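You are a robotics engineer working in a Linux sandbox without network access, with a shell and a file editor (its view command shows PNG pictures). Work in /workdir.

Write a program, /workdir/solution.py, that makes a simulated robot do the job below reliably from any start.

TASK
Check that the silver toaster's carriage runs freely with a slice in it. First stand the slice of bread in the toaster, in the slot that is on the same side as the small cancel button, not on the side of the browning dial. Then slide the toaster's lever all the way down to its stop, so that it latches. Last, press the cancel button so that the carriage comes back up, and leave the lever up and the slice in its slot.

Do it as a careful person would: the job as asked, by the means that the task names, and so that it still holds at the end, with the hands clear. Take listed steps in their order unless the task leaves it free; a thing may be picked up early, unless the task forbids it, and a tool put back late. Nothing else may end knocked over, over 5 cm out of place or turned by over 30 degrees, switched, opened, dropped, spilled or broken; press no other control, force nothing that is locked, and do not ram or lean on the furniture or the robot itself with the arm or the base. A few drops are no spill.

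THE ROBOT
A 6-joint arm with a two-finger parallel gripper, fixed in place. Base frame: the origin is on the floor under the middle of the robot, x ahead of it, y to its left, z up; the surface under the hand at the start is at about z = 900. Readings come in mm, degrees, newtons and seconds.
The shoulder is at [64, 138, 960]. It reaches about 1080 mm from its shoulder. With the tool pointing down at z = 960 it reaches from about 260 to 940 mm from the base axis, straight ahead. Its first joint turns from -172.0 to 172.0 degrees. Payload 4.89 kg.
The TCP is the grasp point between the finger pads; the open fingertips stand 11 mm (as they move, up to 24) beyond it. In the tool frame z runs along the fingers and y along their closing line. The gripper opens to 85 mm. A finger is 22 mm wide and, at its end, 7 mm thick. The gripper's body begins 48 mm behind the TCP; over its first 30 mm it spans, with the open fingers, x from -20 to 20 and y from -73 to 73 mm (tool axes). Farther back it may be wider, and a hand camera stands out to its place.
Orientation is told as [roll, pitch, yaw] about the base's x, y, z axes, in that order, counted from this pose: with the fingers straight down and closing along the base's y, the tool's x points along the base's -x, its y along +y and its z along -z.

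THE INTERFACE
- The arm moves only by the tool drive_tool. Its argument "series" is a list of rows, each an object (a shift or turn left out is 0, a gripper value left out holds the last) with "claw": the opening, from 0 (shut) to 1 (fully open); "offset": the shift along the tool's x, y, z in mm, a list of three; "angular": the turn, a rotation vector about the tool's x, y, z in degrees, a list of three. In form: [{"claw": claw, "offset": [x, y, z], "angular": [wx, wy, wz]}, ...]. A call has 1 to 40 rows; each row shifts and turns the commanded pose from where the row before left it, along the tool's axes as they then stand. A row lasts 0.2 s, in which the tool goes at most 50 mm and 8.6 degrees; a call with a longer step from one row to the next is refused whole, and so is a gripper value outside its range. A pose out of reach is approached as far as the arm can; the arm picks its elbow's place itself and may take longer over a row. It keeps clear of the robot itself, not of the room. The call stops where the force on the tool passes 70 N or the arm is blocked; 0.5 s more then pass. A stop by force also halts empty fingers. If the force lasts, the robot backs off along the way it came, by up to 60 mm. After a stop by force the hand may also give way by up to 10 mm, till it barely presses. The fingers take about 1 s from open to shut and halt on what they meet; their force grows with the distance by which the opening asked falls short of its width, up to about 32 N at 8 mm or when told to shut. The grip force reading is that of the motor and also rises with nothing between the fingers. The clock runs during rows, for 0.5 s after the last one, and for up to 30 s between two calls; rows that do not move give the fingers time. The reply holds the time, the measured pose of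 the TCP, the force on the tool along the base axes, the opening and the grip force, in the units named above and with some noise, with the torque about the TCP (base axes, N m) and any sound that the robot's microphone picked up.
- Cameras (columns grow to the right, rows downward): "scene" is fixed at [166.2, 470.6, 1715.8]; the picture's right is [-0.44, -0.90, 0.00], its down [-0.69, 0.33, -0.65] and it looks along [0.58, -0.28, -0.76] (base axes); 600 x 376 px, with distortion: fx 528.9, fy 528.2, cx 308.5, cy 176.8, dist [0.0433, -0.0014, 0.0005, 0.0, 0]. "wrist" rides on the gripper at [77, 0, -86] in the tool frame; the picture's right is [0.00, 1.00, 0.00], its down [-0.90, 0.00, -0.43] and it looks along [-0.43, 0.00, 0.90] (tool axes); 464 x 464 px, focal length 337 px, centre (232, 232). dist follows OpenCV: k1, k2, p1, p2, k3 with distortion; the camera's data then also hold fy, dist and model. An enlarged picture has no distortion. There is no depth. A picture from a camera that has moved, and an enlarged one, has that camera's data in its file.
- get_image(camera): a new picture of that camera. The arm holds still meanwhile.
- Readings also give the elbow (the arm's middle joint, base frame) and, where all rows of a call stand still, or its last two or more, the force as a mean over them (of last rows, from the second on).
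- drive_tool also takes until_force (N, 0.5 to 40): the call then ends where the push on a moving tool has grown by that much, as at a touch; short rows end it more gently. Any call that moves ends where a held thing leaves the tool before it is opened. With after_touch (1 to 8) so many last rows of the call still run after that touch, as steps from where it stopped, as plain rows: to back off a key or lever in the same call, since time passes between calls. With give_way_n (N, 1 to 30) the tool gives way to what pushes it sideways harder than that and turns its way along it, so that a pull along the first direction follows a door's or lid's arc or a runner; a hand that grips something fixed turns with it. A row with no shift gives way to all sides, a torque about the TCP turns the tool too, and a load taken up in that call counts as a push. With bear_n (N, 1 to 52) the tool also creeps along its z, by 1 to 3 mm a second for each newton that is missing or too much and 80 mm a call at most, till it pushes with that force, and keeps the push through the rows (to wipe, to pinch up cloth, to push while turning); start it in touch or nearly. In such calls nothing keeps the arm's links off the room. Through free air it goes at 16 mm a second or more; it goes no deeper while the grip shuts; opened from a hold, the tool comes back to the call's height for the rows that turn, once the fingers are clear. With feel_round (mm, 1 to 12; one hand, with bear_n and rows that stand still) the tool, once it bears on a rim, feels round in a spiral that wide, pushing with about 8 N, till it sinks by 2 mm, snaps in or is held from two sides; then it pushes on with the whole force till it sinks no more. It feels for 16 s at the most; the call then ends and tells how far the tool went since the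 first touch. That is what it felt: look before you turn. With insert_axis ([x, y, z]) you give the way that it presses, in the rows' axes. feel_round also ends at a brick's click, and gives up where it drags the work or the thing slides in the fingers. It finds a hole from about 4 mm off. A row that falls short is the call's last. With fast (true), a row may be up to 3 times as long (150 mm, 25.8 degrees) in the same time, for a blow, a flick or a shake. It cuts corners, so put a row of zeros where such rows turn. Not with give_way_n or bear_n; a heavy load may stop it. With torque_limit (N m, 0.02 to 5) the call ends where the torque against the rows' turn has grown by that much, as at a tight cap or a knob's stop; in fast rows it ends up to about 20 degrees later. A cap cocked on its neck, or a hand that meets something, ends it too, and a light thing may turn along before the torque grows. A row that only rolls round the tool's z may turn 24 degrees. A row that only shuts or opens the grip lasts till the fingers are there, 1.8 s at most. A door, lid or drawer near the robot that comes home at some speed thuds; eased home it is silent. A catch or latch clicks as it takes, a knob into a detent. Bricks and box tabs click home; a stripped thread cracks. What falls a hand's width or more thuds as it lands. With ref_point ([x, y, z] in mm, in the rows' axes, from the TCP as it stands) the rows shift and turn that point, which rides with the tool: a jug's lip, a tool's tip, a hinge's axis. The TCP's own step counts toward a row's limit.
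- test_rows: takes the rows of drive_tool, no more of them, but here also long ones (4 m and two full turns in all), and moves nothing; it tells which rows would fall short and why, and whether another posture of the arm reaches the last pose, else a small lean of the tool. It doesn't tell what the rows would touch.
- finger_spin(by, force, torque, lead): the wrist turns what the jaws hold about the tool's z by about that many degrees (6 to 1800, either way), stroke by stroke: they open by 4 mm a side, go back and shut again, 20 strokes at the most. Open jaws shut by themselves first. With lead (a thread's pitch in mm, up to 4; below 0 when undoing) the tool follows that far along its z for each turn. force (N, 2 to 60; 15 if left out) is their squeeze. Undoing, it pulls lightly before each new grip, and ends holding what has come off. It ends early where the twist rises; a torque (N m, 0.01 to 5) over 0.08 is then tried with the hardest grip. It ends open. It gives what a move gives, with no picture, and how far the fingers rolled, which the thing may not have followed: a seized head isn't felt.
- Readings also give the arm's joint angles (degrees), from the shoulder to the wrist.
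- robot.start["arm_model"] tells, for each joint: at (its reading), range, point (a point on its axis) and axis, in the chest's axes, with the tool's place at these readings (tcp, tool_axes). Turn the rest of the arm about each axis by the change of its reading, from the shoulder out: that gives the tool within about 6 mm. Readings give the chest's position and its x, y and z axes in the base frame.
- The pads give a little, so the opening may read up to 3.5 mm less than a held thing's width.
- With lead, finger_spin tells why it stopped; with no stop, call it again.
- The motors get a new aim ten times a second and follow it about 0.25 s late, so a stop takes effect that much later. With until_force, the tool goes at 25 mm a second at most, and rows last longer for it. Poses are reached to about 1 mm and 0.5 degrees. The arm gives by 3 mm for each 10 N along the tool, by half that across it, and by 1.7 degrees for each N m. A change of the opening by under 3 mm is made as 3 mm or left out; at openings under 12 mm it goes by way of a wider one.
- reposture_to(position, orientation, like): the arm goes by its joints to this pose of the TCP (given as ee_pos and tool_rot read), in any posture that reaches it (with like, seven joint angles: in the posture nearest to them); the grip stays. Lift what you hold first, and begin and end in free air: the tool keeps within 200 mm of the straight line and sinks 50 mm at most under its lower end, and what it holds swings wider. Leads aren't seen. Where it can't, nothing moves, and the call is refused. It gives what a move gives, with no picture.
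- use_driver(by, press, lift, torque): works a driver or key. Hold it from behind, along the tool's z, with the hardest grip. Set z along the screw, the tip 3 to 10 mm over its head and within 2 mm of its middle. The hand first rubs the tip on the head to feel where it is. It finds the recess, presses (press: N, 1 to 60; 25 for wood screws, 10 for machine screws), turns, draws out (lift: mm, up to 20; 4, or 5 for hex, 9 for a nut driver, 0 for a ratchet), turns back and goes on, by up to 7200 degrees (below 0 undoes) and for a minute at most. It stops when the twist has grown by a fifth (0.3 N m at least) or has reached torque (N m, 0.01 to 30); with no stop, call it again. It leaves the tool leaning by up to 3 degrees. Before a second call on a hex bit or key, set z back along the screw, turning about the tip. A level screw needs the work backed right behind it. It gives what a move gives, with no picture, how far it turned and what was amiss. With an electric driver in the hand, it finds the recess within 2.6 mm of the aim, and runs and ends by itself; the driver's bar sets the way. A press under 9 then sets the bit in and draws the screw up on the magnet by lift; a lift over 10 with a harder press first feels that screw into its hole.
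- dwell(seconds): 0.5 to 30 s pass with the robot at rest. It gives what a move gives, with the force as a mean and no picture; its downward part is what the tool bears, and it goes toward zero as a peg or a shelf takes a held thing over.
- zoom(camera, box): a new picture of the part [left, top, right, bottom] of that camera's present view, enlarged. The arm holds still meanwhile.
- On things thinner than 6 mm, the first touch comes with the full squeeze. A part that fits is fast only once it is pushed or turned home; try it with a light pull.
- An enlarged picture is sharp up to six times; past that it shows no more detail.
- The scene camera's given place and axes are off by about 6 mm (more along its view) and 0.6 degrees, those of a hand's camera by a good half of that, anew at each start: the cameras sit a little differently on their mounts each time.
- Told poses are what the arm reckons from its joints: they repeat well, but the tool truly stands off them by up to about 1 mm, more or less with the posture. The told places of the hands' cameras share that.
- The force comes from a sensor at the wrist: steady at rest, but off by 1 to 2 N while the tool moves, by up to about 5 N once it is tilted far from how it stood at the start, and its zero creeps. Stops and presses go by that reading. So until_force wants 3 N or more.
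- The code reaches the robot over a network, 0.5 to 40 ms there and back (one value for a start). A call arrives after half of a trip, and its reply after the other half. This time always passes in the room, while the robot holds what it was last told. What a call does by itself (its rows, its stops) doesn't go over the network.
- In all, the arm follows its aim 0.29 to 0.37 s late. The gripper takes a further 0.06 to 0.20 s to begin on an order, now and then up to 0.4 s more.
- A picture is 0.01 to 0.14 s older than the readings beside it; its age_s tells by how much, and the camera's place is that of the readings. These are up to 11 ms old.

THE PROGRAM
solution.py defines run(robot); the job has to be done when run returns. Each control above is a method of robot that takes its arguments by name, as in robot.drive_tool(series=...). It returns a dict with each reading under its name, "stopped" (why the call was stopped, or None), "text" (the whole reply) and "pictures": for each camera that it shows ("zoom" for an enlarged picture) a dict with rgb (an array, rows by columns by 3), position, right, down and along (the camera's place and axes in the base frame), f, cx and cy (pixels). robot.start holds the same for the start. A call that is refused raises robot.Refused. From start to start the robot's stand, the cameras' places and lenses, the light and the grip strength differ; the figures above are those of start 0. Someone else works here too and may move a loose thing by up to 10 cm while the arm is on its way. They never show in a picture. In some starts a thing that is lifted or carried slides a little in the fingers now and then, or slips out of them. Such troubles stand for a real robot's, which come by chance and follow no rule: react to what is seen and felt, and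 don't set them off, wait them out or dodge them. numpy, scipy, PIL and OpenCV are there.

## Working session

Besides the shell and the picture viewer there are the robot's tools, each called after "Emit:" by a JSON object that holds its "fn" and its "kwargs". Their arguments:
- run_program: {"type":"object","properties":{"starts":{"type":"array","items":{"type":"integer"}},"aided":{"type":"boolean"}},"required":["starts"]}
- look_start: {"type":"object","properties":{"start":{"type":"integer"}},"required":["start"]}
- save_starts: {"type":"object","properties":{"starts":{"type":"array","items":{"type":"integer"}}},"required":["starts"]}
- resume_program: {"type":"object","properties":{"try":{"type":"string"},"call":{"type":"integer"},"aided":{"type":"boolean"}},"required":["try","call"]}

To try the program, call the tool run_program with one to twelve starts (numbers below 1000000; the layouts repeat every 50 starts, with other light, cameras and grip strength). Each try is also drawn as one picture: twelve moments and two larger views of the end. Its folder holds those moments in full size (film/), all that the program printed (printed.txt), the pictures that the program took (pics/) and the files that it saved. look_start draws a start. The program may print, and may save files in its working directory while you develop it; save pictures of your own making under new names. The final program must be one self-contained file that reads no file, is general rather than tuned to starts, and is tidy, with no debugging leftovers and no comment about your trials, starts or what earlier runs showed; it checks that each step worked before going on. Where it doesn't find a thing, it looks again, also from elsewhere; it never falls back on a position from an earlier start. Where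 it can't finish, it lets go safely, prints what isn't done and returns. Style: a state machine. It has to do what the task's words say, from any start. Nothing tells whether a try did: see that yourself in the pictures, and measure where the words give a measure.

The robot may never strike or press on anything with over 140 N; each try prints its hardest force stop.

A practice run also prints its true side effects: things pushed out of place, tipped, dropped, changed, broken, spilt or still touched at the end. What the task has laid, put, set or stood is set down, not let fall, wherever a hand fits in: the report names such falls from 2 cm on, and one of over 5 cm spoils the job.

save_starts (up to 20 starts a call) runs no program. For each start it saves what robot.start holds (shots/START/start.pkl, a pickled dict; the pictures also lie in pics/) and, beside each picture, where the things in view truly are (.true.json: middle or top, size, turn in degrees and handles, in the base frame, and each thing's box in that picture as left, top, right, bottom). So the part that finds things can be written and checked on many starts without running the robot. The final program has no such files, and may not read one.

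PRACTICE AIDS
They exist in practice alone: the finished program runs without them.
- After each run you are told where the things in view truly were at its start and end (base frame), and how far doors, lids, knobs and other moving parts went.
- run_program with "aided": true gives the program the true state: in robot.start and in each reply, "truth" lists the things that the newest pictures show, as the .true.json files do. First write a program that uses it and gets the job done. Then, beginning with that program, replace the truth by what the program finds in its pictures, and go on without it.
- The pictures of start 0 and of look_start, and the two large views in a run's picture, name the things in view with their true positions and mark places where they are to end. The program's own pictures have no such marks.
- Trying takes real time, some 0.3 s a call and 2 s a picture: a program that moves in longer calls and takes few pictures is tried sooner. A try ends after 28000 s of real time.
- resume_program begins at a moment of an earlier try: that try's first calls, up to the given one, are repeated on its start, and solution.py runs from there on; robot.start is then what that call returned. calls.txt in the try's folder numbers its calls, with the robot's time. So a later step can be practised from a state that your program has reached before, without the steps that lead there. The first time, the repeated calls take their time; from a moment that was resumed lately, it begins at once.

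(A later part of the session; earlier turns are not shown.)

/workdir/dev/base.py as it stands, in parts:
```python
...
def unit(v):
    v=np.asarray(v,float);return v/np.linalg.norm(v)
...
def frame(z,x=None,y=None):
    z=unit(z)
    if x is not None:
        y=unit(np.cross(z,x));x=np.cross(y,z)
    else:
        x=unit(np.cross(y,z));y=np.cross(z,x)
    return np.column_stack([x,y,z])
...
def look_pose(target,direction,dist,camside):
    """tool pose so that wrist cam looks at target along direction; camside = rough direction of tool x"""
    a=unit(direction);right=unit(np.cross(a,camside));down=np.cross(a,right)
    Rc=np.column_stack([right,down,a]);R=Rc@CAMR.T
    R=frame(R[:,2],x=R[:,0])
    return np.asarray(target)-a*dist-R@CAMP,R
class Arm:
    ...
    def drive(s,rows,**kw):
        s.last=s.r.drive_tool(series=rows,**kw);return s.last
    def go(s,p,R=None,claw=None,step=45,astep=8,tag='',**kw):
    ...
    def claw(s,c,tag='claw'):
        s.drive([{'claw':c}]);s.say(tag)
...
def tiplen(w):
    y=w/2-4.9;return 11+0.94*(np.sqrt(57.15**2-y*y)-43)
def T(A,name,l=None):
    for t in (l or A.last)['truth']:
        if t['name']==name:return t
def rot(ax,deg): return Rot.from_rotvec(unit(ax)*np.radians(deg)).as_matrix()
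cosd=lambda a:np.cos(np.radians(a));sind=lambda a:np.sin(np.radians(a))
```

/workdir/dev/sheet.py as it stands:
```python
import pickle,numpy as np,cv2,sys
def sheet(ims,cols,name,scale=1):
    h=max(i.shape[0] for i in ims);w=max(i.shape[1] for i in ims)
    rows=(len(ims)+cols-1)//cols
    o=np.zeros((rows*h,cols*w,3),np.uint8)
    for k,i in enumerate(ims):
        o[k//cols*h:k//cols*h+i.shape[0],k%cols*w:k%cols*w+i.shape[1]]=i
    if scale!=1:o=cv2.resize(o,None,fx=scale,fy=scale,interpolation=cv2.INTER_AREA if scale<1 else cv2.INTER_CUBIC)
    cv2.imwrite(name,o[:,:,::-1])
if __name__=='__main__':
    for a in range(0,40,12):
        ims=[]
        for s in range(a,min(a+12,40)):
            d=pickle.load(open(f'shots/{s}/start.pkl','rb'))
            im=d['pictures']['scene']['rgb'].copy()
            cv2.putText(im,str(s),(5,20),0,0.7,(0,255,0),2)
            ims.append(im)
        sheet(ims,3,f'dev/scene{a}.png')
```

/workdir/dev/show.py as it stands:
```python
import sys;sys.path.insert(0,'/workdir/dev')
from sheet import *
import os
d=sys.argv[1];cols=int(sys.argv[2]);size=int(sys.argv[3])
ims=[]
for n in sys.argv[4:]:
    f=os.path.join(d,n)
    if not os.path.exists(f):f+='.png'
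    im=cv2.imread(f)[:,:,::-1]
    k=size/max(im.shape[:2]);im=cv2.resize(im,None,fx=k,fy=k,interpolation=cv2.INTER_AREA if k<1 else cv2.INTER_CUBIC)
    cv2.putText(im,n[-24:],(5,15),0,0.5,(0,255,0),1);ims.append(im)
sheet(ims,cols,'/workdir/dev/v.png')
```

View /workdir/dev/v.png

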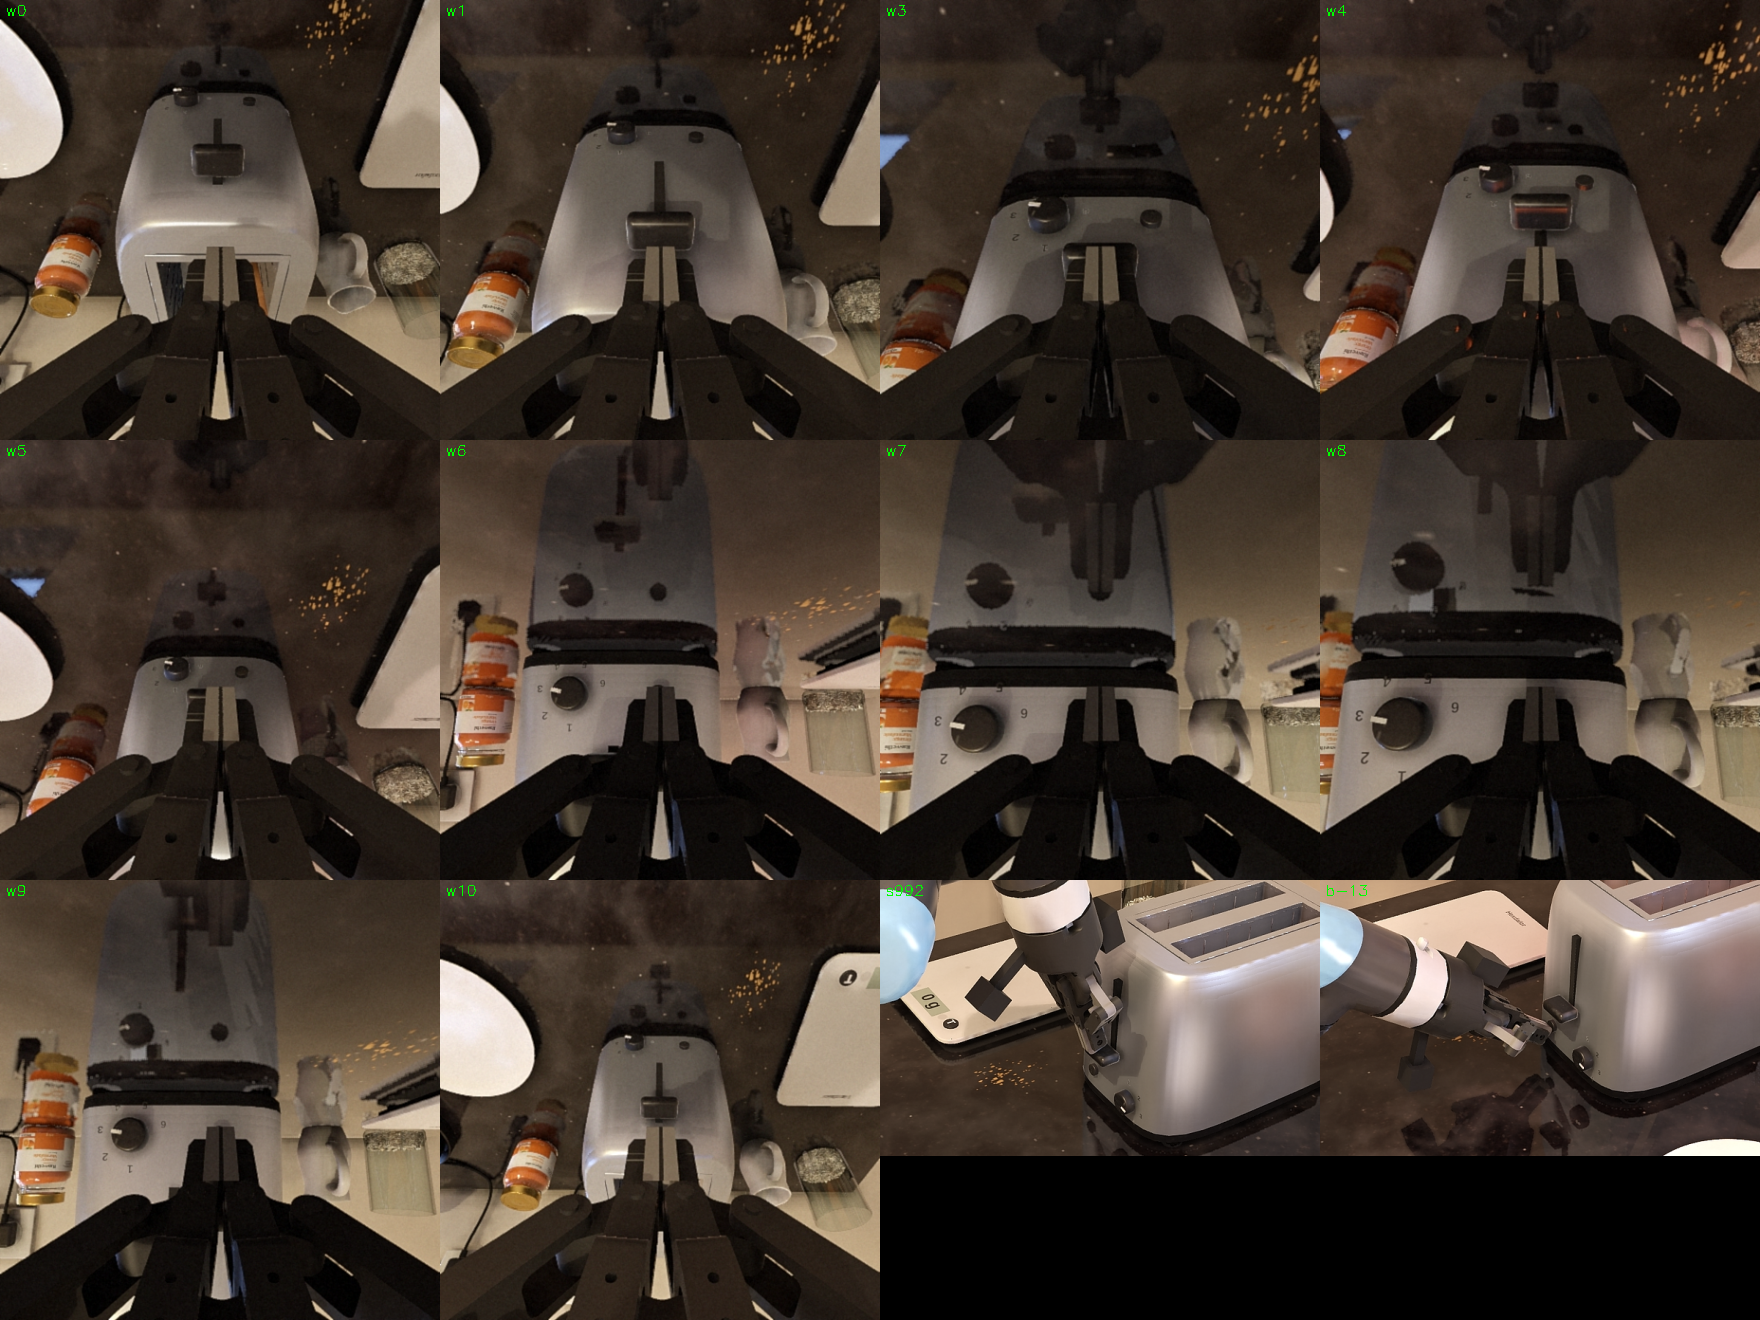

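```bash
cd /workdir; cat > dev/e5.py <<'E'
def run(robot):
    A=Arm(robot);u=unit([-1,-1,0]);v=unit([1,-1,0])
    seen={}
    def watch(l,tag):
        for t in l.get('truth',[]):
            c=np.array(t.get('centre',t.get('top')))
            if t['name'] in seen and np.linalg.norm(c-seen[t['name']])>4 and 'lever' not in t['name'] and 'slot' not in t['name']:print(tag,t['name'],seen[t['name']],'->',c,t.get('yaw'),t.get('tilt'))
            seen[t['name']]=c
    def pic(n,cam='wrist'):
        P=A.pic(n,cam);watch(P['state'],n);return P
    A.say=lambda *a:(A.last['stopped'] or A.last.get('heard')) and print(a[:1],A.last['stopped'],A.last.get('heard'),A.F)
    watch(robot.start,'start')
    L=np.array(T(A,'toaster lever')['handles'][0])*[1,1,0];W2=lambda a,b,c:L+a*u+b*v+c*Z
    p,R=look_pose(W2(-40,0,1020),unit(-Z-0.9*u),380,u);A.go(p,R,tag='tfront');pic('toaster')
    for k in range(2):
        B=seen['slice of bread']
        p,R=look_pose(B+10*-u,unit(-Z*cosd(30)-u*sind(30)),300,u);A.go(p,R,tag='plate');pic(f'plate{k}')
    B=seen['slice of bread'];B0=B*[1,1,0];W=lambda a,b,c:B0+a*u+b*v+c*Z
    Rp=frame(-Z*cosd(20)-u*sind(20),x=u);w=45
    tcp=lambda E:E-Rp@[11,0,tiplen(w)]
    A.go(tcp(W(-62,0,960)),Rp,claw=w/85,tag='above');pic('hover')
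    A.go(tcp(W(-62,0,911.5)),Rp,step=25,tag='low')
    A.go(tcp(W(14,0,911.5)),Rp,step=6,tag='push')
    A.go(tcp(W(8,0,1000)),Rp,step=20)
    p,R=look_pose(W(50,0,925),unit(-Z*cosd(30)-u*sind(30)),260,u);A.go(p,R,claw=1,tag='plate');pic('pushed')
    al,th,w=25,30,38
    d=cosd(al)*u-sind(al)*v;Rg=frame(-d*cosd(th)-Z*sind(th),x=-np.cross(Z,d));up=Rg[:,1]*np.sign(Rg[2,1])
    low=lambda E,w:E+up*w/2-Rg[:,2]*tiplen(w)
    E=W(104,-18,913)
    A.go(low(E+45*d+90*Z,w),Rg,claw=w/85,tag='pre');pic('prehigh')
    A.go(low(E+45*d,w),Rg,step=20,tag='pre');pic('prelow')
    A.go(low(E,w),Rg,step=8,tag='in')
    E=E+12*Z
    A.go(low(E,w),Rg,step=6,tag='scoop')
    A.go(low(E,14),Rg,claw=14/85,step=4,tag='close')
    A.claw(7/85);A.drive([{}]*2);print('grip',A.last['grip_width'],A.last['grasp_force'])
    piv=W(20,0,910);p0=A.p
    Q=rot(v,-30);A.go(piv+Q@(p0-piv)+9*Z,Q@Rg,step=15,astep=6,tag='piv')
    Rv=frame(-(cosd(al)*Z-sind(al)*v),y=-u*np.sign(Rg[2,1]))
    A.go(W(20,-25,1060),Rv,step=15,astep=6,tag='vert');pic('lifted')
    Rs=rot(Z,90)@Rv
    A.go(W(40,-25,1215),Rs,step=25,astep=8,tag='turn');pic('turned')
    A.go(W2(-115,-28,1215),Rs,step=30,tag='over');pic('over');print('grip',A.last['grip_width'],A.last['grasp_force'],'hang',A.R.T@(seen['slice of bread']-A.p))
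    A.go(W2(-115,-28,1133),Rs,step=10,tag='down');pic('in')
    A.claw(.4);A.go(A.p+60*Z+30*u)
    p,R=look_pose(W2(-40,0,1020),unit(-Z-0.9*u),380,u);A.go(p,R,claw=1,tag='tfront');pic('placed')
    Rl=frame(-Z*cosd(18)-u*sind(18),x=u)
    tcp=lambda E,R:E-R@[0,0,24]
    A.go(tcp(W2(5,0,1085),Rl),Rl,claw=0,tag='above');pic('lever0')
    A.go(tcp(W2(5,0,980),Rl),Rl,step=5,until_force=9,tag='lever');print('lever tip z',(A.p+Rl@[0,0,24])[2])
    A.go(tcp(W2(20,0,1090),Rl),Rl,tag='up');pic('latched')
    Rb=frame(-Z*sind(38)-u*cosd(38),x=u);tb=lambda E:E-Rb@[-11,0,24]
    A.go(tb(W2(60,-30,990)),Rb,tag='pre');pic('btn')
    A.go(tb(W2(5,-30,938)),Rb,tag='pre',step=25)
    A.go(tb(W2(-18,-30,938)),Rb,tag='press',step=2,until_force=7)
    A.go(tb(W2(60,-30,990)),Rb,tag='out')
    A.go(p,R,claw=1,tag='tfront');pic('end')
E
cat dev/base.py dev/e5.py > solution.py
```

```text
(no output)
```

Emit:
{"fn": "run_program", "kwargs": {"starts": [100,101,102,103,104,105], "aided": true}}

```text
start 100: the program ran to its end; ended at 62 s after 47 calls; force stops 0; side effects: none; picture: runs/008_start100/film.png
truly, at the start (base frame, mm): slice of bread middle [820.0, 183.0, 913.0]; toaster lever middle [708.0, 439.0, 1026.0], slid to -0.0 (shut 0.0, open 76.0); toaster cancel button middle [612.0, 386.0, 938.0], slid to -0.0 (shut 0.0, open 2.0)
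truly, at the end (base frame, mm): slice of bread middle [694.0, 473.0, 1074.0]; toaster lever middle [708.0, 439.0, 1026.0], slid to -0.0 (shut 0.0, open 76.0); toaster cancel button middle [612.0, 386.0, 938.0], slid to -0.0 (shut 0.0, open 2.0); toaster browning dial middle [652.0, 341.0, 938.0], turned to 100.0 degrees (shut 0.0, open 250.0); toaster middle [730.0, 461.0, 995.0], turned -45.0 degrees; kitchen scale tare button middle [434.0, 455.0, 919.0], slid to -0.0 (shut 0.0, open 2.0); kitchen scale middle [456.0, 555.0, 909.0], turned -45.0 degrees; side plate middle [820.0, 184.0, 910.0], turned -45.0 degrees
truly, parts that move: toaster lever slides from 0 (shut) to 76 (open) mm: -0 at the start, -0 to 75.7 on the way, -0 at the end; toaster cancel button slides from 0 (shut) to 2 (open) mm: -0 at the start, -0 to 1.7 on the way, -0 at the end; toaster browning dial turns from 0 (shut) to 250 (open) degrees: 100 at the start, 100 to 100 on the way, 100 at the end; kitchen scale tare button slides from 0 (shut) to 2 (open) mm: -0 at the start, -0 to -0 on the way, -0 at the end; kettle lid turns from 0 (shut) to 82 (open) degrees: -0 at the start, -0 to -0 on the way, -0 at the end; kettle switch turns from 0 (shut) to 14 (open) degrees: 0 at the start, 0 to 0 on the way, 0 at the end
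pushed slice of bread [820. 183. 913.] -> [770. 134. 921.] None None
grip 5.9 3.2
lifted slice of bread [770. 134. 921.] -> [802. 167. 998.] None None
turned slice of bread [802. 167. 998.] -> [ 789.  191. 1153.] None None
over slice of bread [ 789.  191. 1153.] -> [ 705.  471. 1153.] None None
grip 5.5 2.6 hang [ 4.4 -2.4 66.3]
in slice of bread [ 705.  471. 1153.] -> [ 701.  474. 1075.] None None
placed slice of bread [ 701.  474. 1075.] -> [ 693.  474. 1075.] None None
('lever',) stopped in row 21: the force on the tool changed by as much as was asked; the commanded pose now lies on the row's line, as far along as the tool got None [-0.4  0.6  2. ]
lever tip z 989.3746436089164
latched slice of bread [ 693.  474. 1075.] -> [ 694.  473. 1000.] None None
('press',) stopped in row 12: the force on the tool changed by as much as was asked; the commanded pose now lies on the row's line, as far along as the tool got pop, click [-1.4  0.7  2.2]
end slice of bread [ 694.  473. 1000.] -> [ 694.  473. 1074.] None None

start 101: the program ran to its end; ended at 60 s after 47 calls; force stops 0; side effects: none; picture: runs/008_start101/film.png
truly, at the start (base frame, mm): slice of bread middle [890.0, 112.0, 913.0]; toaster lever middle [778.0, 369.0, 1026.0], slid to -0.0 (shut 0.0, open 76.0); toaster cancel button middle [682.0, 315.0, 938.0], slid to -0.0 (shut 0.0, open 2.0)
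truly, at the end (base frame, mm): slice of bread middle [773.0, 395.0, 1074.0]; toaster lever middle [778.0, 369.0, 1026.0], slid to -0.0 (shut 0.0, open 76.0); toaster cancel button middle [682.0, 315.0, 938.0], slid to -0.0 (shut 0.0, open 2.0); toaster browning dial middle [722.0, 270.0, 938.0], turned to 100.0 degrees (shut 0.0, open 250.0); toaster middle [800.0, 390.0, 995.0], turned -45.0 degrees; kitchen scale tare button middle [505.0, 385.0, 919.0], slid to -0.0 (shut 0.0, open 2.0); kitchen scale middle [527.0, 484.0, 909.0], turned -45.0 degrees; side plate middle [891.0, 113.0, 910.0], turned -45.0 degrees
truly, parts that move: toaster lever slides from 0 (shut) to 76 (open) mm: -0 at the start, -0 to 75.8 on the way, -0 at the end; toaster cancel button slides from 0 (shut) to 2 (open) mm: -0 at the start, -0 to 1.7 on the way, -0 at the end; toaster browning dial turns from 0 (shut) to 250 (open) degrees: 100 at the start, 100 to 100 on the way, 100 at the end; kitchen scale tare button slides from 0 (shut) to 2 (open) mm: -0 at the start, -0 to -0 on the way, -0 at the end; kettle lid turns from 0 (shut) to 82 (open) degrees: -0 at the start, -0 to -0 on the way, -0 at the end; kettle switch turns from 0 (shut) to 14 (open) degrees: 0 at the start, 0 to 0 on the way, 0 at the end
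pushed slice of bread [890. 112. 913.] -> [842.  63. 921.] None None
grip 7.2 2.2
lifted slice of bread [842.  63. 921.] -> [873.  96. 999.] None None
turned slice of bread [873.  96. 999.] -> [ 862.  118. 1152.] None None
over slice of bread [ 862.  118. 1152.] -> [ 775.  401. 1154.] None None
grip 7.2 2.2 hang [ 3.5 -2.7 66.4]
in slice of bread [ 775.  401. 1154.] -> [ 772.  402. 1075.] None None
placed slice of bread [ 772.  402. 1075.] -> [ 774.  394. 1075.] None None
('lever',) stopped in row 21: the force on the tool changed by as much as was asked; the commanded pose now lies on the row's line, as far along as the tool got None [ 1.4 -0.3  1.6]
lever tip z 987.7746436089163
latched slice of bread [ 774.  394. 1074.] -> [772. 395. 999.] None None
('press',) stopped in row 12: the force on the tool changed by as much as was asked; the commanded pose now lies on the row's line, as far along as the tool got pop, click [ 0.3 -1.2 -0.6]
end slice of bread [772. 395. 999.] -> [ 773.  395. 1074.] None None

start 102: the program ran to its end; ended at 61 s after 47 calls; force stops 0; side effects: none; picture: runs/008_start102/film.png
truly, at the start (base frame, mm): slice of bread middle [820.0, 112.0, 913.0]; toaster lever middle [708.0, 369.0, 1026.0], slid to -0.0 (shut 0.0, open 76.0); toaster cancel button middle [612.0, 315.0, 938.0], slid to -0.0 (shut 0.0, open 2.0); toaster browning dial middle [652.0, 270.0, 938.0], turned to 100.0 degrees (shut 0.0, open 250.0)
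truly, at the end (base frame, mm): slice of bread middle [692.0, 400.0, 1074.0]; toaster lever middle [708.0, 369.0, 1026.0], slid to -0.0 (shut 0.0, open 76.0); toaster cancel button middle [612.0, 315.0, 938.0], slid to -0.0 (shut 0.0, open 2.0); toaster browning dial middle [652.0, 270.0, 938.0], turned to 100.0 degrees (shut 0.0, open 250.0); toaster middle [730.0, 390.0, 995.0], turned -45.0 degrees; kitchen scale tare button middle [434.0, 385.0, 919.0], slid to -0.0 (shut 0.0, open 2.0); side plate middle [820.0, 113.0, 910.0], turned -45.0 degrees; kitchen scale middle [456.0, 484.0, 909.0], turned -45.0 degrees
truly, parts that move: toaster lever slides from 0 (shut) to 76 (open) mm: -0 at the start, -0 to 75.8 on the way, -0 at the end; toaster cancel button slides from 0 (shut) to 2 (open) mm: -0 at the start, -0 to 1.7 on the way, -0 at the end; toaster browning dial turns from 0 (shut) to 250 (open) degrees: 100 at the start, 100 to 100 on the way, 100 at the end; kitchen scale tare button slides from 0 (shut) to 2 (open) mm: -0 at the start, -0 to -0 on the way, -0 at the end; kettle lid turns from 0 (shut) to 82 (open) degrees: -0 at the start, -0 to -0 on the way, -0 at the end; kettle switch turns from 0 (shut) to 14 (open) degrees: 0 at the start, 0 to 0 on the way, 0 at the end
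pushed slice of bread [820. 112. 913.] -> [770.  64. 921.] None None
grip 8.0 2.6
lifted slice of bread [770.  64. 921.] -> [802.  97. 999.] None None
turned slice of bread [802.  97. 999.] -> [ 790.  117. 1153.] None None
over slice of bread [ 790.  117. 1153.] -> [ 702.  400. 1153.] None None
grip 7.6 1.8 hang [ 5.5 -1.4 66. ]
in slice of bread [ 702.  400. 1153.] -> [ 700.  402. 1075.] None None
placed slice of bread [ 700.  402. 1075.] -> [ 695.  400. 1075.] None None
lever0 slice of bread [ 695.  400. 1075.] -> [ 691.  402. 1075.] None None
('lever',) stopped in row 21: the force on the tool changed by as much as was asked; the commanded pose now lies on the row's line, as far along as the tool got None [-0.8 -1.4  1.8]
lever tip z 988.9746436089163
latched slice of bread [ 691.  402. 1075.] -> [ 693.  401. 1000.] None None
('press',) stopped in row 12: the force on the tool changed by as much as was asked; the commanded pose now lies on the row's line, as far along as the tool got pop, click [-1.5 -2.   0.8]
end slice of bread [ 693.  401. 1000.] -> [ 692.  400. 1074.] None None

start 103: the program ran to its end; ended at 60 s after 47 calls; force stops 0; side effects: none; picture: runs/008_start103/film.png
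truly, at the start (base frame, mm): slice of bread middle [891.0, 183.0, 913.0]; toaster lever middle [778.0, 439.0, 1026.0], slid to -0.0 (shut 0.0, open 76.0)
truly, at the end (base frame, mm): slice of bread middle [763.0, 474.0, 1075.0]; toaster lever middle [779.0, 439.0, 1026.0], slid to -0.0 (shut 0.0, open 76.0); toaster cancel button middle [683.0, 386.0, 938.0], slid to -0.0 (shut 0.0, open 2.0); toaster browning dial middle [722.0, 341.0, 938.0], turned to 100.0 degrees (shut 0.0, open 250.0); toaster middle [800.0, 461.0, 995.0], turned -45.0 degrees; kitchen scale tare button middle [505.0, 455.0, 919.0], slid to -0.0 (shut 0.0, open 2.0); kitchen scale middle [527.0, 555.0, 909.0], turned -45.0 degrees; side plate middle [891.0, 184.0, 910.0], turned -45.0 degrees
truly, parts that move: toaster lever slides from 0 (shut) to 76 (open) mm: -0 at the start, -0 to 75.8 on the way, -0 at the end; toaster browning dial turns from 0 (shut) to 250 (open) degrees: 100 at the start, 100 to 100 on the way, 100 at the end; toaster cancel button slides from 0 (shut) to 2 (open) mm: -0 at the start, -0 to 1.6 on the way, -0 at the end; kitchen scale tare button slides from 0 (shut) to 2 (open) mm: -0 at the start, -0 to -0 on the way, -0 at the end; kettle lid turns from 0 (shut) to 82 (open) degrees: -0 at the start, -0 to -0 on the way, -0 at the end; kettle switch turns from 0 (shut) to 14 (open) degrees: 0 at the start, 0 to 0 on the way, 0 at the end
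pushed slice of bread [891. 183. 913.] -> [843. 134. 921.] None None
grip 7.6 2.6
lifted slice of bread [843. 134. 921.] -> [873. 167. 999.] None None
turned slice of bread [873. 167. 999.] -> [ 863.  190. 1153.] None None
over slice of bread [ 863.  190. 1153.] -> [ 773.  472. 1153.] None None
grip 7.2 1.9 hang [ 3.6 -1.7 66.2]
in slice of bread [ 773.  472. 1153.] -> [ 773.  474. 1075.] None None
placed slice of bread [ 773.  474. 1075.] -> [ 766.  472. 1075.] None None
('lever',) stopped in row 21: the force on the tool changed by as much as was asked; the commanded pose now lies on the row's line, as far along as the tool got None [ 0.1 -0.1  3.5]
lever tip z 987.9746436089163
latched slice of bread [ 766.  472. 1075.] -> [ 767.  471. 1000.] None None
('press',) stopped in row 12: the force on the tool changed by as much as was asked; the commanded pose now lies on the row's line, as far along as the tool got pop, click [-1.9 -1.5  2.6]
end slice of bread [ 766.  472. 1000.] -> [ 763.  474. 1075.] None None

start 104: the program ran to its end; ended at 60 s after 47 calls; force stops 0; side effects: none; picture: runs/008_start104/film.png
truly, at the start (base frame, mm): slice of bread middle [855.0, 148.0, 913.0]; toaster lever middle [743.0, 404.0, 1026.0], slid to -0.0 (shut 0.0, open 76.0)
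truly, at the end (base frame, mm): slice of bread middle [740.0, 430.0, 1075.0]; toaster lever middle [743.0, 404.0, 1026.0], slid to -0.0 (shut 0.0, open 76.0); toaster cancel button middle [647.0, 350.0, 938.0], slid to -0.0 (shut 0.0, open 2.0); toaster browning dial middle [687.0, 305.0, 938.0], turned to 100.0 degrees (shut 0.0, open 250.0); toaster middle [765.0, 426.0, 995.0], turned -45.0 degrees; kitchen scale tare button middle [470.0, 420.0, 919.0], slid to -0.0 (shut 0.0, open 2.0); kitchen scale middle [491.0, 520.0, 909.0], turned -45.0 degrees; side plate middle [856.0, 148.0, 910.0], turned -45.0 degrees
truly, parts that move: toaster lever slides from 0 (shut) to 76 (open) mm: -0 at the start, -0 to 75.7 on the way, -0 at the end; toaster browning dial turns from 0 (shut) to 250 (open) degrees: 100 at the start, 100 to 100 on the way, 100 at the end; kitchen scale tare button slides from 0 (shut) to 2 (open) mm: -0 at the start, -0 to -0 on the way, -0 at the end; toaster cancel button slides from 0 (shut) to 2 (open) mm: -0 at the start, -0 to 1.7 on the way, -0 at the end; kettle lid turns from 0 (shut) to 82 (open) degrees: -0 at the start, -0 to -0 on the way, -0 at the end; kettle switch turns from 0 (shut) to 14 (open) degrees: 0 at the start, 0 to 0 on the way, 0 at the end; top wide drawer slides from 0 (shut) to 360 (open) mm: 0 at the start, 0 to 0 on the way, 0 at the end
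pushed slice of bread [855. 148. 913.] -> [806.  98. 921.] None None
grip 3.7 7.8
lifted slice of bread [806.  98. 921.] -> [840. 131. 999.] None None
turned slice of bread [840. 131. 999.] -> [ 826.  154. 1153.] None None
over slice of bread [ 826.  154. 1153.] -> [ 740.  435. 1153.] None None
grip 3.0 6.8 hang [ 3.5 -4.5 65.5]
in slice of bread [ 740.  435. 1153.] -> [ 739.  438. 1076.] None None
placed slice of bread [ 739.  438. 1076.] -> [ 736.  435. 1075.] None None
('lever',) stopped in row 21: the force on the tool changed by as much as was asked; the commanded pose now lies on the row's line, as far along as the tool got None [-0.4 -0.4  2.3]
lever tip z 988.2746436089163
latched slice of bread [ 736.  435. 1075.] -> [ 736.  434. 1000.] None None
('press',) stopped in row 12: the force on the tool changed by as much as was asked; the commanded pose now lies on the row's line, as far along as the tool got pop, click [-2.2 -2.7  2.5]
end slice of bread [ 736.  434. 1000.] -> [ 740.  430. 1075.] None None

start 105: the program ran to its end; ended at 61 s after 47 calls; force stops 0; side effects: none; picture: runs/008_start105/film.png
truly, at the start (base frame, mm): slice of bread middle [820.0, 183.0, 913.0]; toaster lever middle [708.0, 439.0, 1026.0], slid to -0.0 (shut 0.0, open 76.0); toaster cancel button middle [612.0, 386.0, 938.0], slid to -0.0 (shut 0.0, open 2.0)
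truly, at the end (base frame, mm): slice of bread middle [691.0, 470.0, 1074.0]; toaster lever middle [708.0, 439.0, 1026.0], slid to -0.0 (shut 0.0, open 76.0); toaster cancel button middle [612.0, 386.0, 938.0], slid to -0.0 (shut 0.0, open 2.0); toaster browning dial middle [652.0, 341.0, 938.0], turned to 100.0 degrees (shut 0.0, open 250.0); toaster middle [730.0, 461.0, 995.0], turned -45.0 degrees; kitchen scale tare button middle [434.0, 455.0, 919.0], slid to -0.0 (shut 0.0, open 2.0); kitchen scale middle [456.0, 555.0, 909.0], turned -45.0 degrees; side plate middle [820.0, 184.0, 910.0], turned -45.0 degrees
truly, parts that move: toaster lever slides from 0 (shut) to 76 (open) mm: -0 at the start, -0 to 75.8 on the way, -0 at the end; toaster cancel button slides from 0 (shut) to 2 (open) mm: -0 at the start, -0 to 1.6 on the way, -0 at the end; toaster browning dial turns from 0 (shut) to 250 (open) degrees: 100 at the start, 100 to 100 on the way, 100 at the end; kitchen scale tare button slides from 0 (shut) to 2 (open) mm: -0 at the start, -0 to -0 on the way, -0 at the end; kettle lid turns from 0 (shut) to 82 (open) degrees: -0 at the start, -0 to -0 on the way, -0 at the end; kettle switch turns from 0 (shut) to 14 (open) degrees: 0 at the start, 0 to 0 on the way, 0 at the end
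pushed slice of bread [820. 183. 913.] -> [770. 134. 921.] None None
grip 7.2 2.0
lifted slice of bread [770. 134. 921.] -> [ 803.  168. 1000.] None None
turned slice of bread [ 803.  168. 1000.] -> [ 791.  190. 1154.] None None
over slice of bread [ 791.  190. 1154.] -> [ 701.  474. 1153.] None None
grip 7.2 1.8 hang [ 5.3  2.3 65.4]
in slice of bread [ 701.  474. 1153.] -> [ 702.  473. 1076.] None None
placed slice of bread [ 702.  473. 1076.] -> [ 689.  470. 1075.] None None
('lever',) stopped in row 21: the force on the tool changed by as much as was asked; the commanded pose now lies on the row's line, as far along as the tool got None [0.6 0.1 2.7]
lever tip z 988.0746436089163
latched slice of bread [ 689.  470. 1075.] -> [ 691.  469. 1000.] None None
('press',) stopped in row 12: the force on the tool changed by as much as was asked; the commanded pose now lies on the row's line, as far along as the tool got pop, click [-0.9 -0.1  0.4]
end slice of bread [ 691.  469. 1000.] -> [ 691.  470. 1074.] None None
```

```bash
cd /workdir; cat runs/008_start104/calls.txt | sed -n 14,24p | tr '\n' ';'; cat > dev/e6.py <<'E'
def run(robot):
    A=Arm(robot)
    def g(rows):
        A.drive(rows);a=(A.last['grip_width'],A.last['grasp_force']);A.drive([{}]*2);return a,(A.last['grip_width'],A.last['grasp_force'])
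    for start,tgt in((14,7),(14,7),(14,7),(14,8),(14,8),(14,9),(14,9),(14,10),(14,10),(20,7),(20,7),(20,8),(20,8),(25,8),(25,8),(25,7),(25,7),(12,8),(12,8),(12,7)):
        a=g([{'claw':start/85}])[1];print(start,a,tgt,g([{'claw':tgt/85}]))
    for k in range(4):
        a=g([{'claw':20/85}])[1];print('ramp',a,g([{'claw':w/85} for w in np.linspace(19,8,8)]))
    print(g([{'claw':0}]));A.pic('shut');print(g([{'claw':.3}]));A.pic('open')
E
cat dev/base.py dev/e6.py > solution.py
```

```text
14 18.0 s drive_tool;15 18.0 s get_image;16 19.7 s drive_tool;17 19.7 s get_image;18 21.6 s drive_tool;19 22.8 s drive_tool;20 24.1 s drive_tool;21 25.4 s drive_tool;22 26.4 s drive_tool;23 28.3 s drive_tool;24 30.4 s drive_tool;
```

Emit:
{"fn": "resume_program", "kwargs": {"try": "runs/008_start104", "call": 20, "aided": true}}

```text
start 104: the program ran to its end; ended at 143 s after 102 calls; force stops 0; side effects: toaster lever was not taken as far as it goes; picture: runs/009_start104/film.png
truly, at the start (base frame, mm): slice of bread middle [855.0, 148.0, 913.0]; toaster lever middle [743.0, 404.0, 1026.0], slid to -0.0 (shut 0.0, open 76.0)
truly, at the end (base frame, mm): slice of bread middle [811.0, 100.0, 920.0]; toaster lever middle [743.0, 404.0, 1026.0], slid to -0.0 (shut 0.0, open 76.0); side plate middle [856.0, 148.0, 910.0], turned -45.0 degrees; toaster browning dial middle [687.0, 305.0, 938.0], turned to 100.0 degrees (shut 0.0, open 250.0); yellow mug middle [966.0, -27.0, 948.0], turned 155.0 degrees; kettle switch middle [1090.0, 47.0, 938.0], turned to 0.0 degrees (shut 0.0, open 14.0); toaster middle [765.0, 426.0, 995.0], turned -45.0 degrees; orange marmalade jar middle [1004.0, 354.0, 951.0], turned -45.0 degrees; kettle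 base middle [1119.0, 154.0, 911.0], turned -45.0 degrees; lid middle [1004.0, 354.0, 999.0], turned -45.0 degrees; kettle middle [1141.0, 132.0, 1014.0], turned -45.0 degrees; blue mug middle [1086.0, -134.0, 948.0], turned 155.0 degrees; kettle lid middle [1121.0, 152.0, 1115.0], turned to -0.0 degrees (shut 0.0, open 82.0); kitchen scale tare button middle [470.0, 420.0, 919.0], slid to -0.0 (shut 0.0, open 2.0)
truly, parts that move: toaster lever slides from 0 (shut) to 76 (open) mm: -0 at the start, -0 to -0 on the way, -0 at the end; toaster browning dial turns from 0 (shut) to 250 (open) degrees: 100 at the start, 100 to 100 on the way, 100 at the end; kitchen scale tare button slides from 0 (shut) to 2 (open) mm: -0 at the start, -0 to -0 on the way, -0 at the end; kettle lid turns from 0 (shut) to 82 (open) degrees: -0 at the start, -0 to -0 on the way, -0 at the end; kettle switch turns from 0 (shut) to 14 (open) degrees: 0 at the start, 0 to 0 on the way, 0 at the end; top wide drawer slides from 0 (shut) to 360 (open) mm: 0 at the start, 0 to 0 on the way, 0 at the end
14 (13.7, 0.0) 7 ((4.1, 7.5), (3.7, 7.3))
14 (14.1, 0.2) 7 ((6.3, 1.3), (6.3, 1.4))
14 (14.4, 0.0) 7 ((7.0, 0.6), (7.0, 0.6))
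14 (14.1, 0.1) 8 ((8.5, 0.6), (8.5, 0.1))
14 (14.4, 0.0) 8 ((8.5, 0.0), (8.5, 0.1))
14 (13.7, 0.0) 9 ((9.2, 0.1), (9.2, 0.0))
14 (14.4, 0.1) 9 ((8.5, 0.0), (8.5, 0.0))
14 (13.7, 0.0) 10 ((9.2, 0.1), (9.2, 0.1))
14 (14.4, 0.0) 10 ((10.4, 0.1), (10.4, 0.0))
20 (20.4, 0.1) 7 ((6.7, 0.7), (6.7, 1.4))
20 (20.0, 0.0) 7 ((7.8, 0.0), (7.8, 0.5))
20 (19.6, 0.0) 8 ((7.8, 0.3), (7.8, 0.0))
20 (19.6, 0.1) 8 ((7.8, 0.7), (7.8, 0.1))
25 (24.8, 0.1) 8 ((7.8, 0.3), (7.8, 0.3))
25 (25.5, 0.1) 8 ((7.0, 0.4), (7.0, 0.9))
25 (25.2, 0.1) 7 ((6.7, 1.0), (6.7, 0.9))
25 (24.8, 0.1) 7 ((8.1, 0.1), (8.1, 0.5))
12 (11.8, 0.0) 8 ((8.1, 0.2), (8.1, 0.0))
12 (11.8, 0.0) 8 ((8.1, 0.3), (8.1, 0.1))
12 (11.8, 0.1) 7 ((1.9, 17.9), (1.9, 18.4))
ramp (20.0, 0.1) ((8.1, 0.1), (8.1, 0.1))
ramp (20.0, 0.1) ((8.5, 0.0), (8.5, 0.1))
ramp (20.4, 0.1) ((8.9, 0.1), (8.9, 0.1))
ramp (19.6, 0.1) ((8.5, 0.0), (8.5, 0.1))
((1.1, 32.8), (1.1, 33.4))
((25.9, 0.1), (25.9, 0.1))
```

```bash
cd /workdir; python3 dev/show.py runs/009_start104 2 600 shut open
```

```text
(no output)
```

View /workdir/dev/v.png

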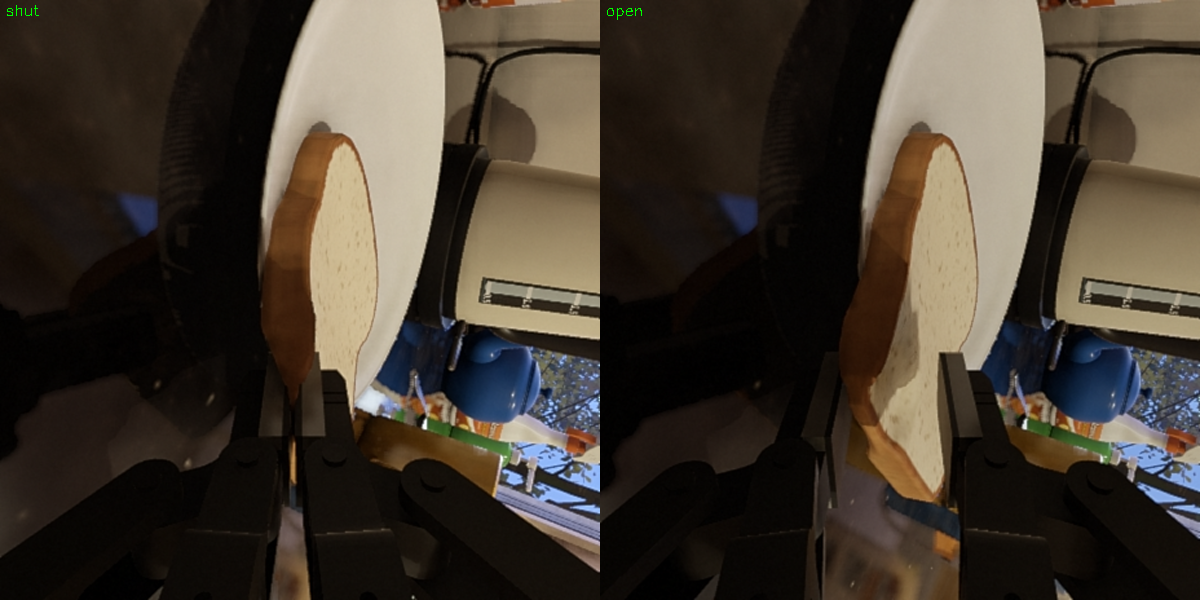

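```bash
cd /workdir; cat > dev/e6.py <<'E'
def run(robot):
    A=Arm(robot)
    def g(rows):
        t=A.last['time_s'];A.drive(rows);dt=round(A.last['time_s']-t,1);a=(A.last['grip_width'],A.last['grasp_force']);A.drive([{}]*2);return dt,a,(A.last['grip_width'],A.last['grasp_force'])
    for tgt in(11,10.5,10,9.5,9,8.5,8):
      for start in(15,20,15,20):
        a=g([{'claw':start/85}])[2];print(start,a[0],tgt,g([{'claw':tgt/85}]) if start==15 else g([{'claw':tgt/85,'offset':[0,0,0.01]},{},{}]))
E
cat dev/base.py dev/e6.py > solution.py
```

```text
(no output)
```

Emit:
{"fn": "resume_program", "kwargs": {"try": "runs/008_start104", "call": 20, "aided": true}}

```text
start 104: the program ran to its end; ended at 153 s after 112 calls; force stops 0; side effects: bread is still touched; toaster lever was not taken as far as it goes; picture: runs/010_start104/film.png
truly, at the start (base frame, mm): slice of bread middle [855.0, 148.0, 913.0]; toaster lever middle [743.0, 404.0, 1026.0], slid to -0.0 (shut 0.0, open 76.0)
truly, at the end (base frame, mm): slice of bread middle [813.0, 101.0, 920.0]; toaster lever middle [743.0, 404.0, 1026.0], slid to -0.0 (shut 0.0, open 76.0); side plate middle [856.0, 148.0, 910.0], turned -45.0 degrees; toaster browning dial middle [687.0, 305.0, 938.0], turned to 100.0 degrees (shut 0.0, open 250.0); yellow mug middle [966.0, -27.0, 948.0], turned 155.0 degrees; kettle switch middle [1090.0, 47.0, 938.0], turned to 0.0 degrees (shut 0.0, open 14.0); toaster middle [765.0, 426.0, 995.0], turned -45.0 degrees; orange marmalade jar middle [1004.0, 354.0, 951.0], turned -45.0 degrees; kettle base middle [1119.0, 154.0, 911.0], turned -45.0 degrees; lid middle [1004.0, 354.0, 999.0], turned -45.0 degrees; kettle middle [1141.0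, 132.0, 1014.0], turned -45.0 degrees; kettle lid middle [1121.0, 152.0, 1115.0], turned to -0.0 degrees (shut 0.0, open 82.0); kitchen scale tare button middle [470.0, 420.0, 919.0], slid to -0.0 (shut 0.0, open 2.0)
truly, parts that move: toaster lever slides from 0 (shut) to 76 (open) mm: -0 at the start, -0 to -0 on the way, -0 at the end; toaster browning dial turns from 0 (shut) to 250 (open) degrees: 100 at the start, 100 to 100 on the way, 100 at the end; kettle switch turns from 0 (shut) to 14 (open) degrees: 0 at the start, 0 to 0 on the way, 0 at the end; kettle lid turns from 0 (shut) to 82 (open) degrees: -0 at the start, -0 to -0 on the way, -0 at the end; kitchen scale tare button slides from 0 (shut) to 2 (open) mm: -0 at the start, -0 to -0 on the way, -0 at the end
15 13.7 11 (1.1, (10.7, 0.9), (10.7, 1.1))
20 20.0 11 (1.5, (11.1, 0.7), (11.1, 0.7))
15 15.2 11 (1.1, (11.1, 0.8), (11.1, 0.7))
20 20.4 11 (1.5, (11.5, 1.2), (11.5, 0.9))
15 14.4 10.5 (1.0, (10.7, 1.3), (10.7, 1.3))
20 20.0 10.5 (1.7, (11.1, 0.6), (11.1, 0.9))
15 15.2 10.5 (1.0, (10.4, 1.4), (10.4, 1.3))
20 20.4 10.5 (1.7, (10.7, 0.9), (10.7, 1.3))
15 14.8 10 (1.1, (10.0, 2.1), (10.0, 1.4))
20 20.0 10 (1.6, (10.4, 0.9), (10.4, 1.6))
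15 15.2 10 (1.1, (10.4, 1.1), (10.4, 0.5))
20 19.6 10 (1.7, (9.6, 1.7), (9.6, 1.2))
15 14.4 9.5 (1.1, (9.6, 0.7), (9.6, 1.3))
20 19.6 9.5 (1.5, (9.6, 1.6), (9.6, 0.8))
15 14.4 9.5 (1.1, (9.6, 1.6), (9.6, 1.9))
20 20.4 9.5 (1.5, (9.6, 1.6), (9.2, 1.4))
15 15.2 9 (1.0, (9.2, 1.7), (9.2, 1.8))
20 20.4 9 (1.7, (9.2, 1.7), (8.9, 1.3))
15 14.8 9 (1.1, (8.9, 2.3), (8.5, 1.7))
20 19.6 9 (1.7, (9.6, 1.4), (9.6, 1.8))
15 15.5 8.5 (1.0, (4.1, 8.3), (3.3, 6.9))
20 20.0 8.5 (1.7, (8.1, 0.0), (8.1, 0.1))
15 14.8 8.5 (1.1, (8.1, 0.1), (8.1, 0.1))
20 20.0 8.5 (1.4, (8.5, 0.0), (8.5, 0.1))
15 15.2 8 (1.1, (8.5, 0.1), (8.5, 0.1))
20 19.6 8 (1.7, (7.0, 1.1), (7.0, 0.5))
15 15.2 8 (1.1, (8.9, 0.1), (8.9, 0.0))
20 20.0 8 (1.7, (7.8, 0.2), (7.8, 0.3))
```

```bash
cd /workdir; python3 - <<'E'
s=open('dev/e5.py').read()
s=s.replace("and 'slot' not in t['name']:","and 'slot' not in t['name'] and ('bread' not in t['name'] or tag[:5] in('toast','plate','hover','prehi','prelo')):")
s=s.replace("A.claw(7/85)","A.claw(9.5/85)")
s=s.replace("A.say=lambda *a:(A.last['stopped'] or A.last.get('heard')) and print(a[:1],A.last['stopped'],A.last.get('heard'),A.F)","A.say=lambda *a:(A.last['stopped'] or A.last.get('heard')) and a[0] not in('lever','press') and print(a[:1],A.last['stopped'],A.last.get('heard'),A.F)")
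s=s.replace("pic('lifted')","pic('lifted');print('hang',A.R.T@(seen['slice of bread']-A.p))")
s=s.replace("pic('in')","pic('in');print('hang',A.R.T@(seen['slice of bread']-A.p))")
s=s.replace(";print('lever tip z',(A.p+Rl@[0,0,24])[2])","")
s=s.replace("    L=np.array(T(A,'toaster lever')","    L=np.array(T(A,'toaster lever')")
open('dev/e5.py','w').write(s)
E
cat dev/base.py dev/e5.py > solution.py
```

```text
(no output)
```

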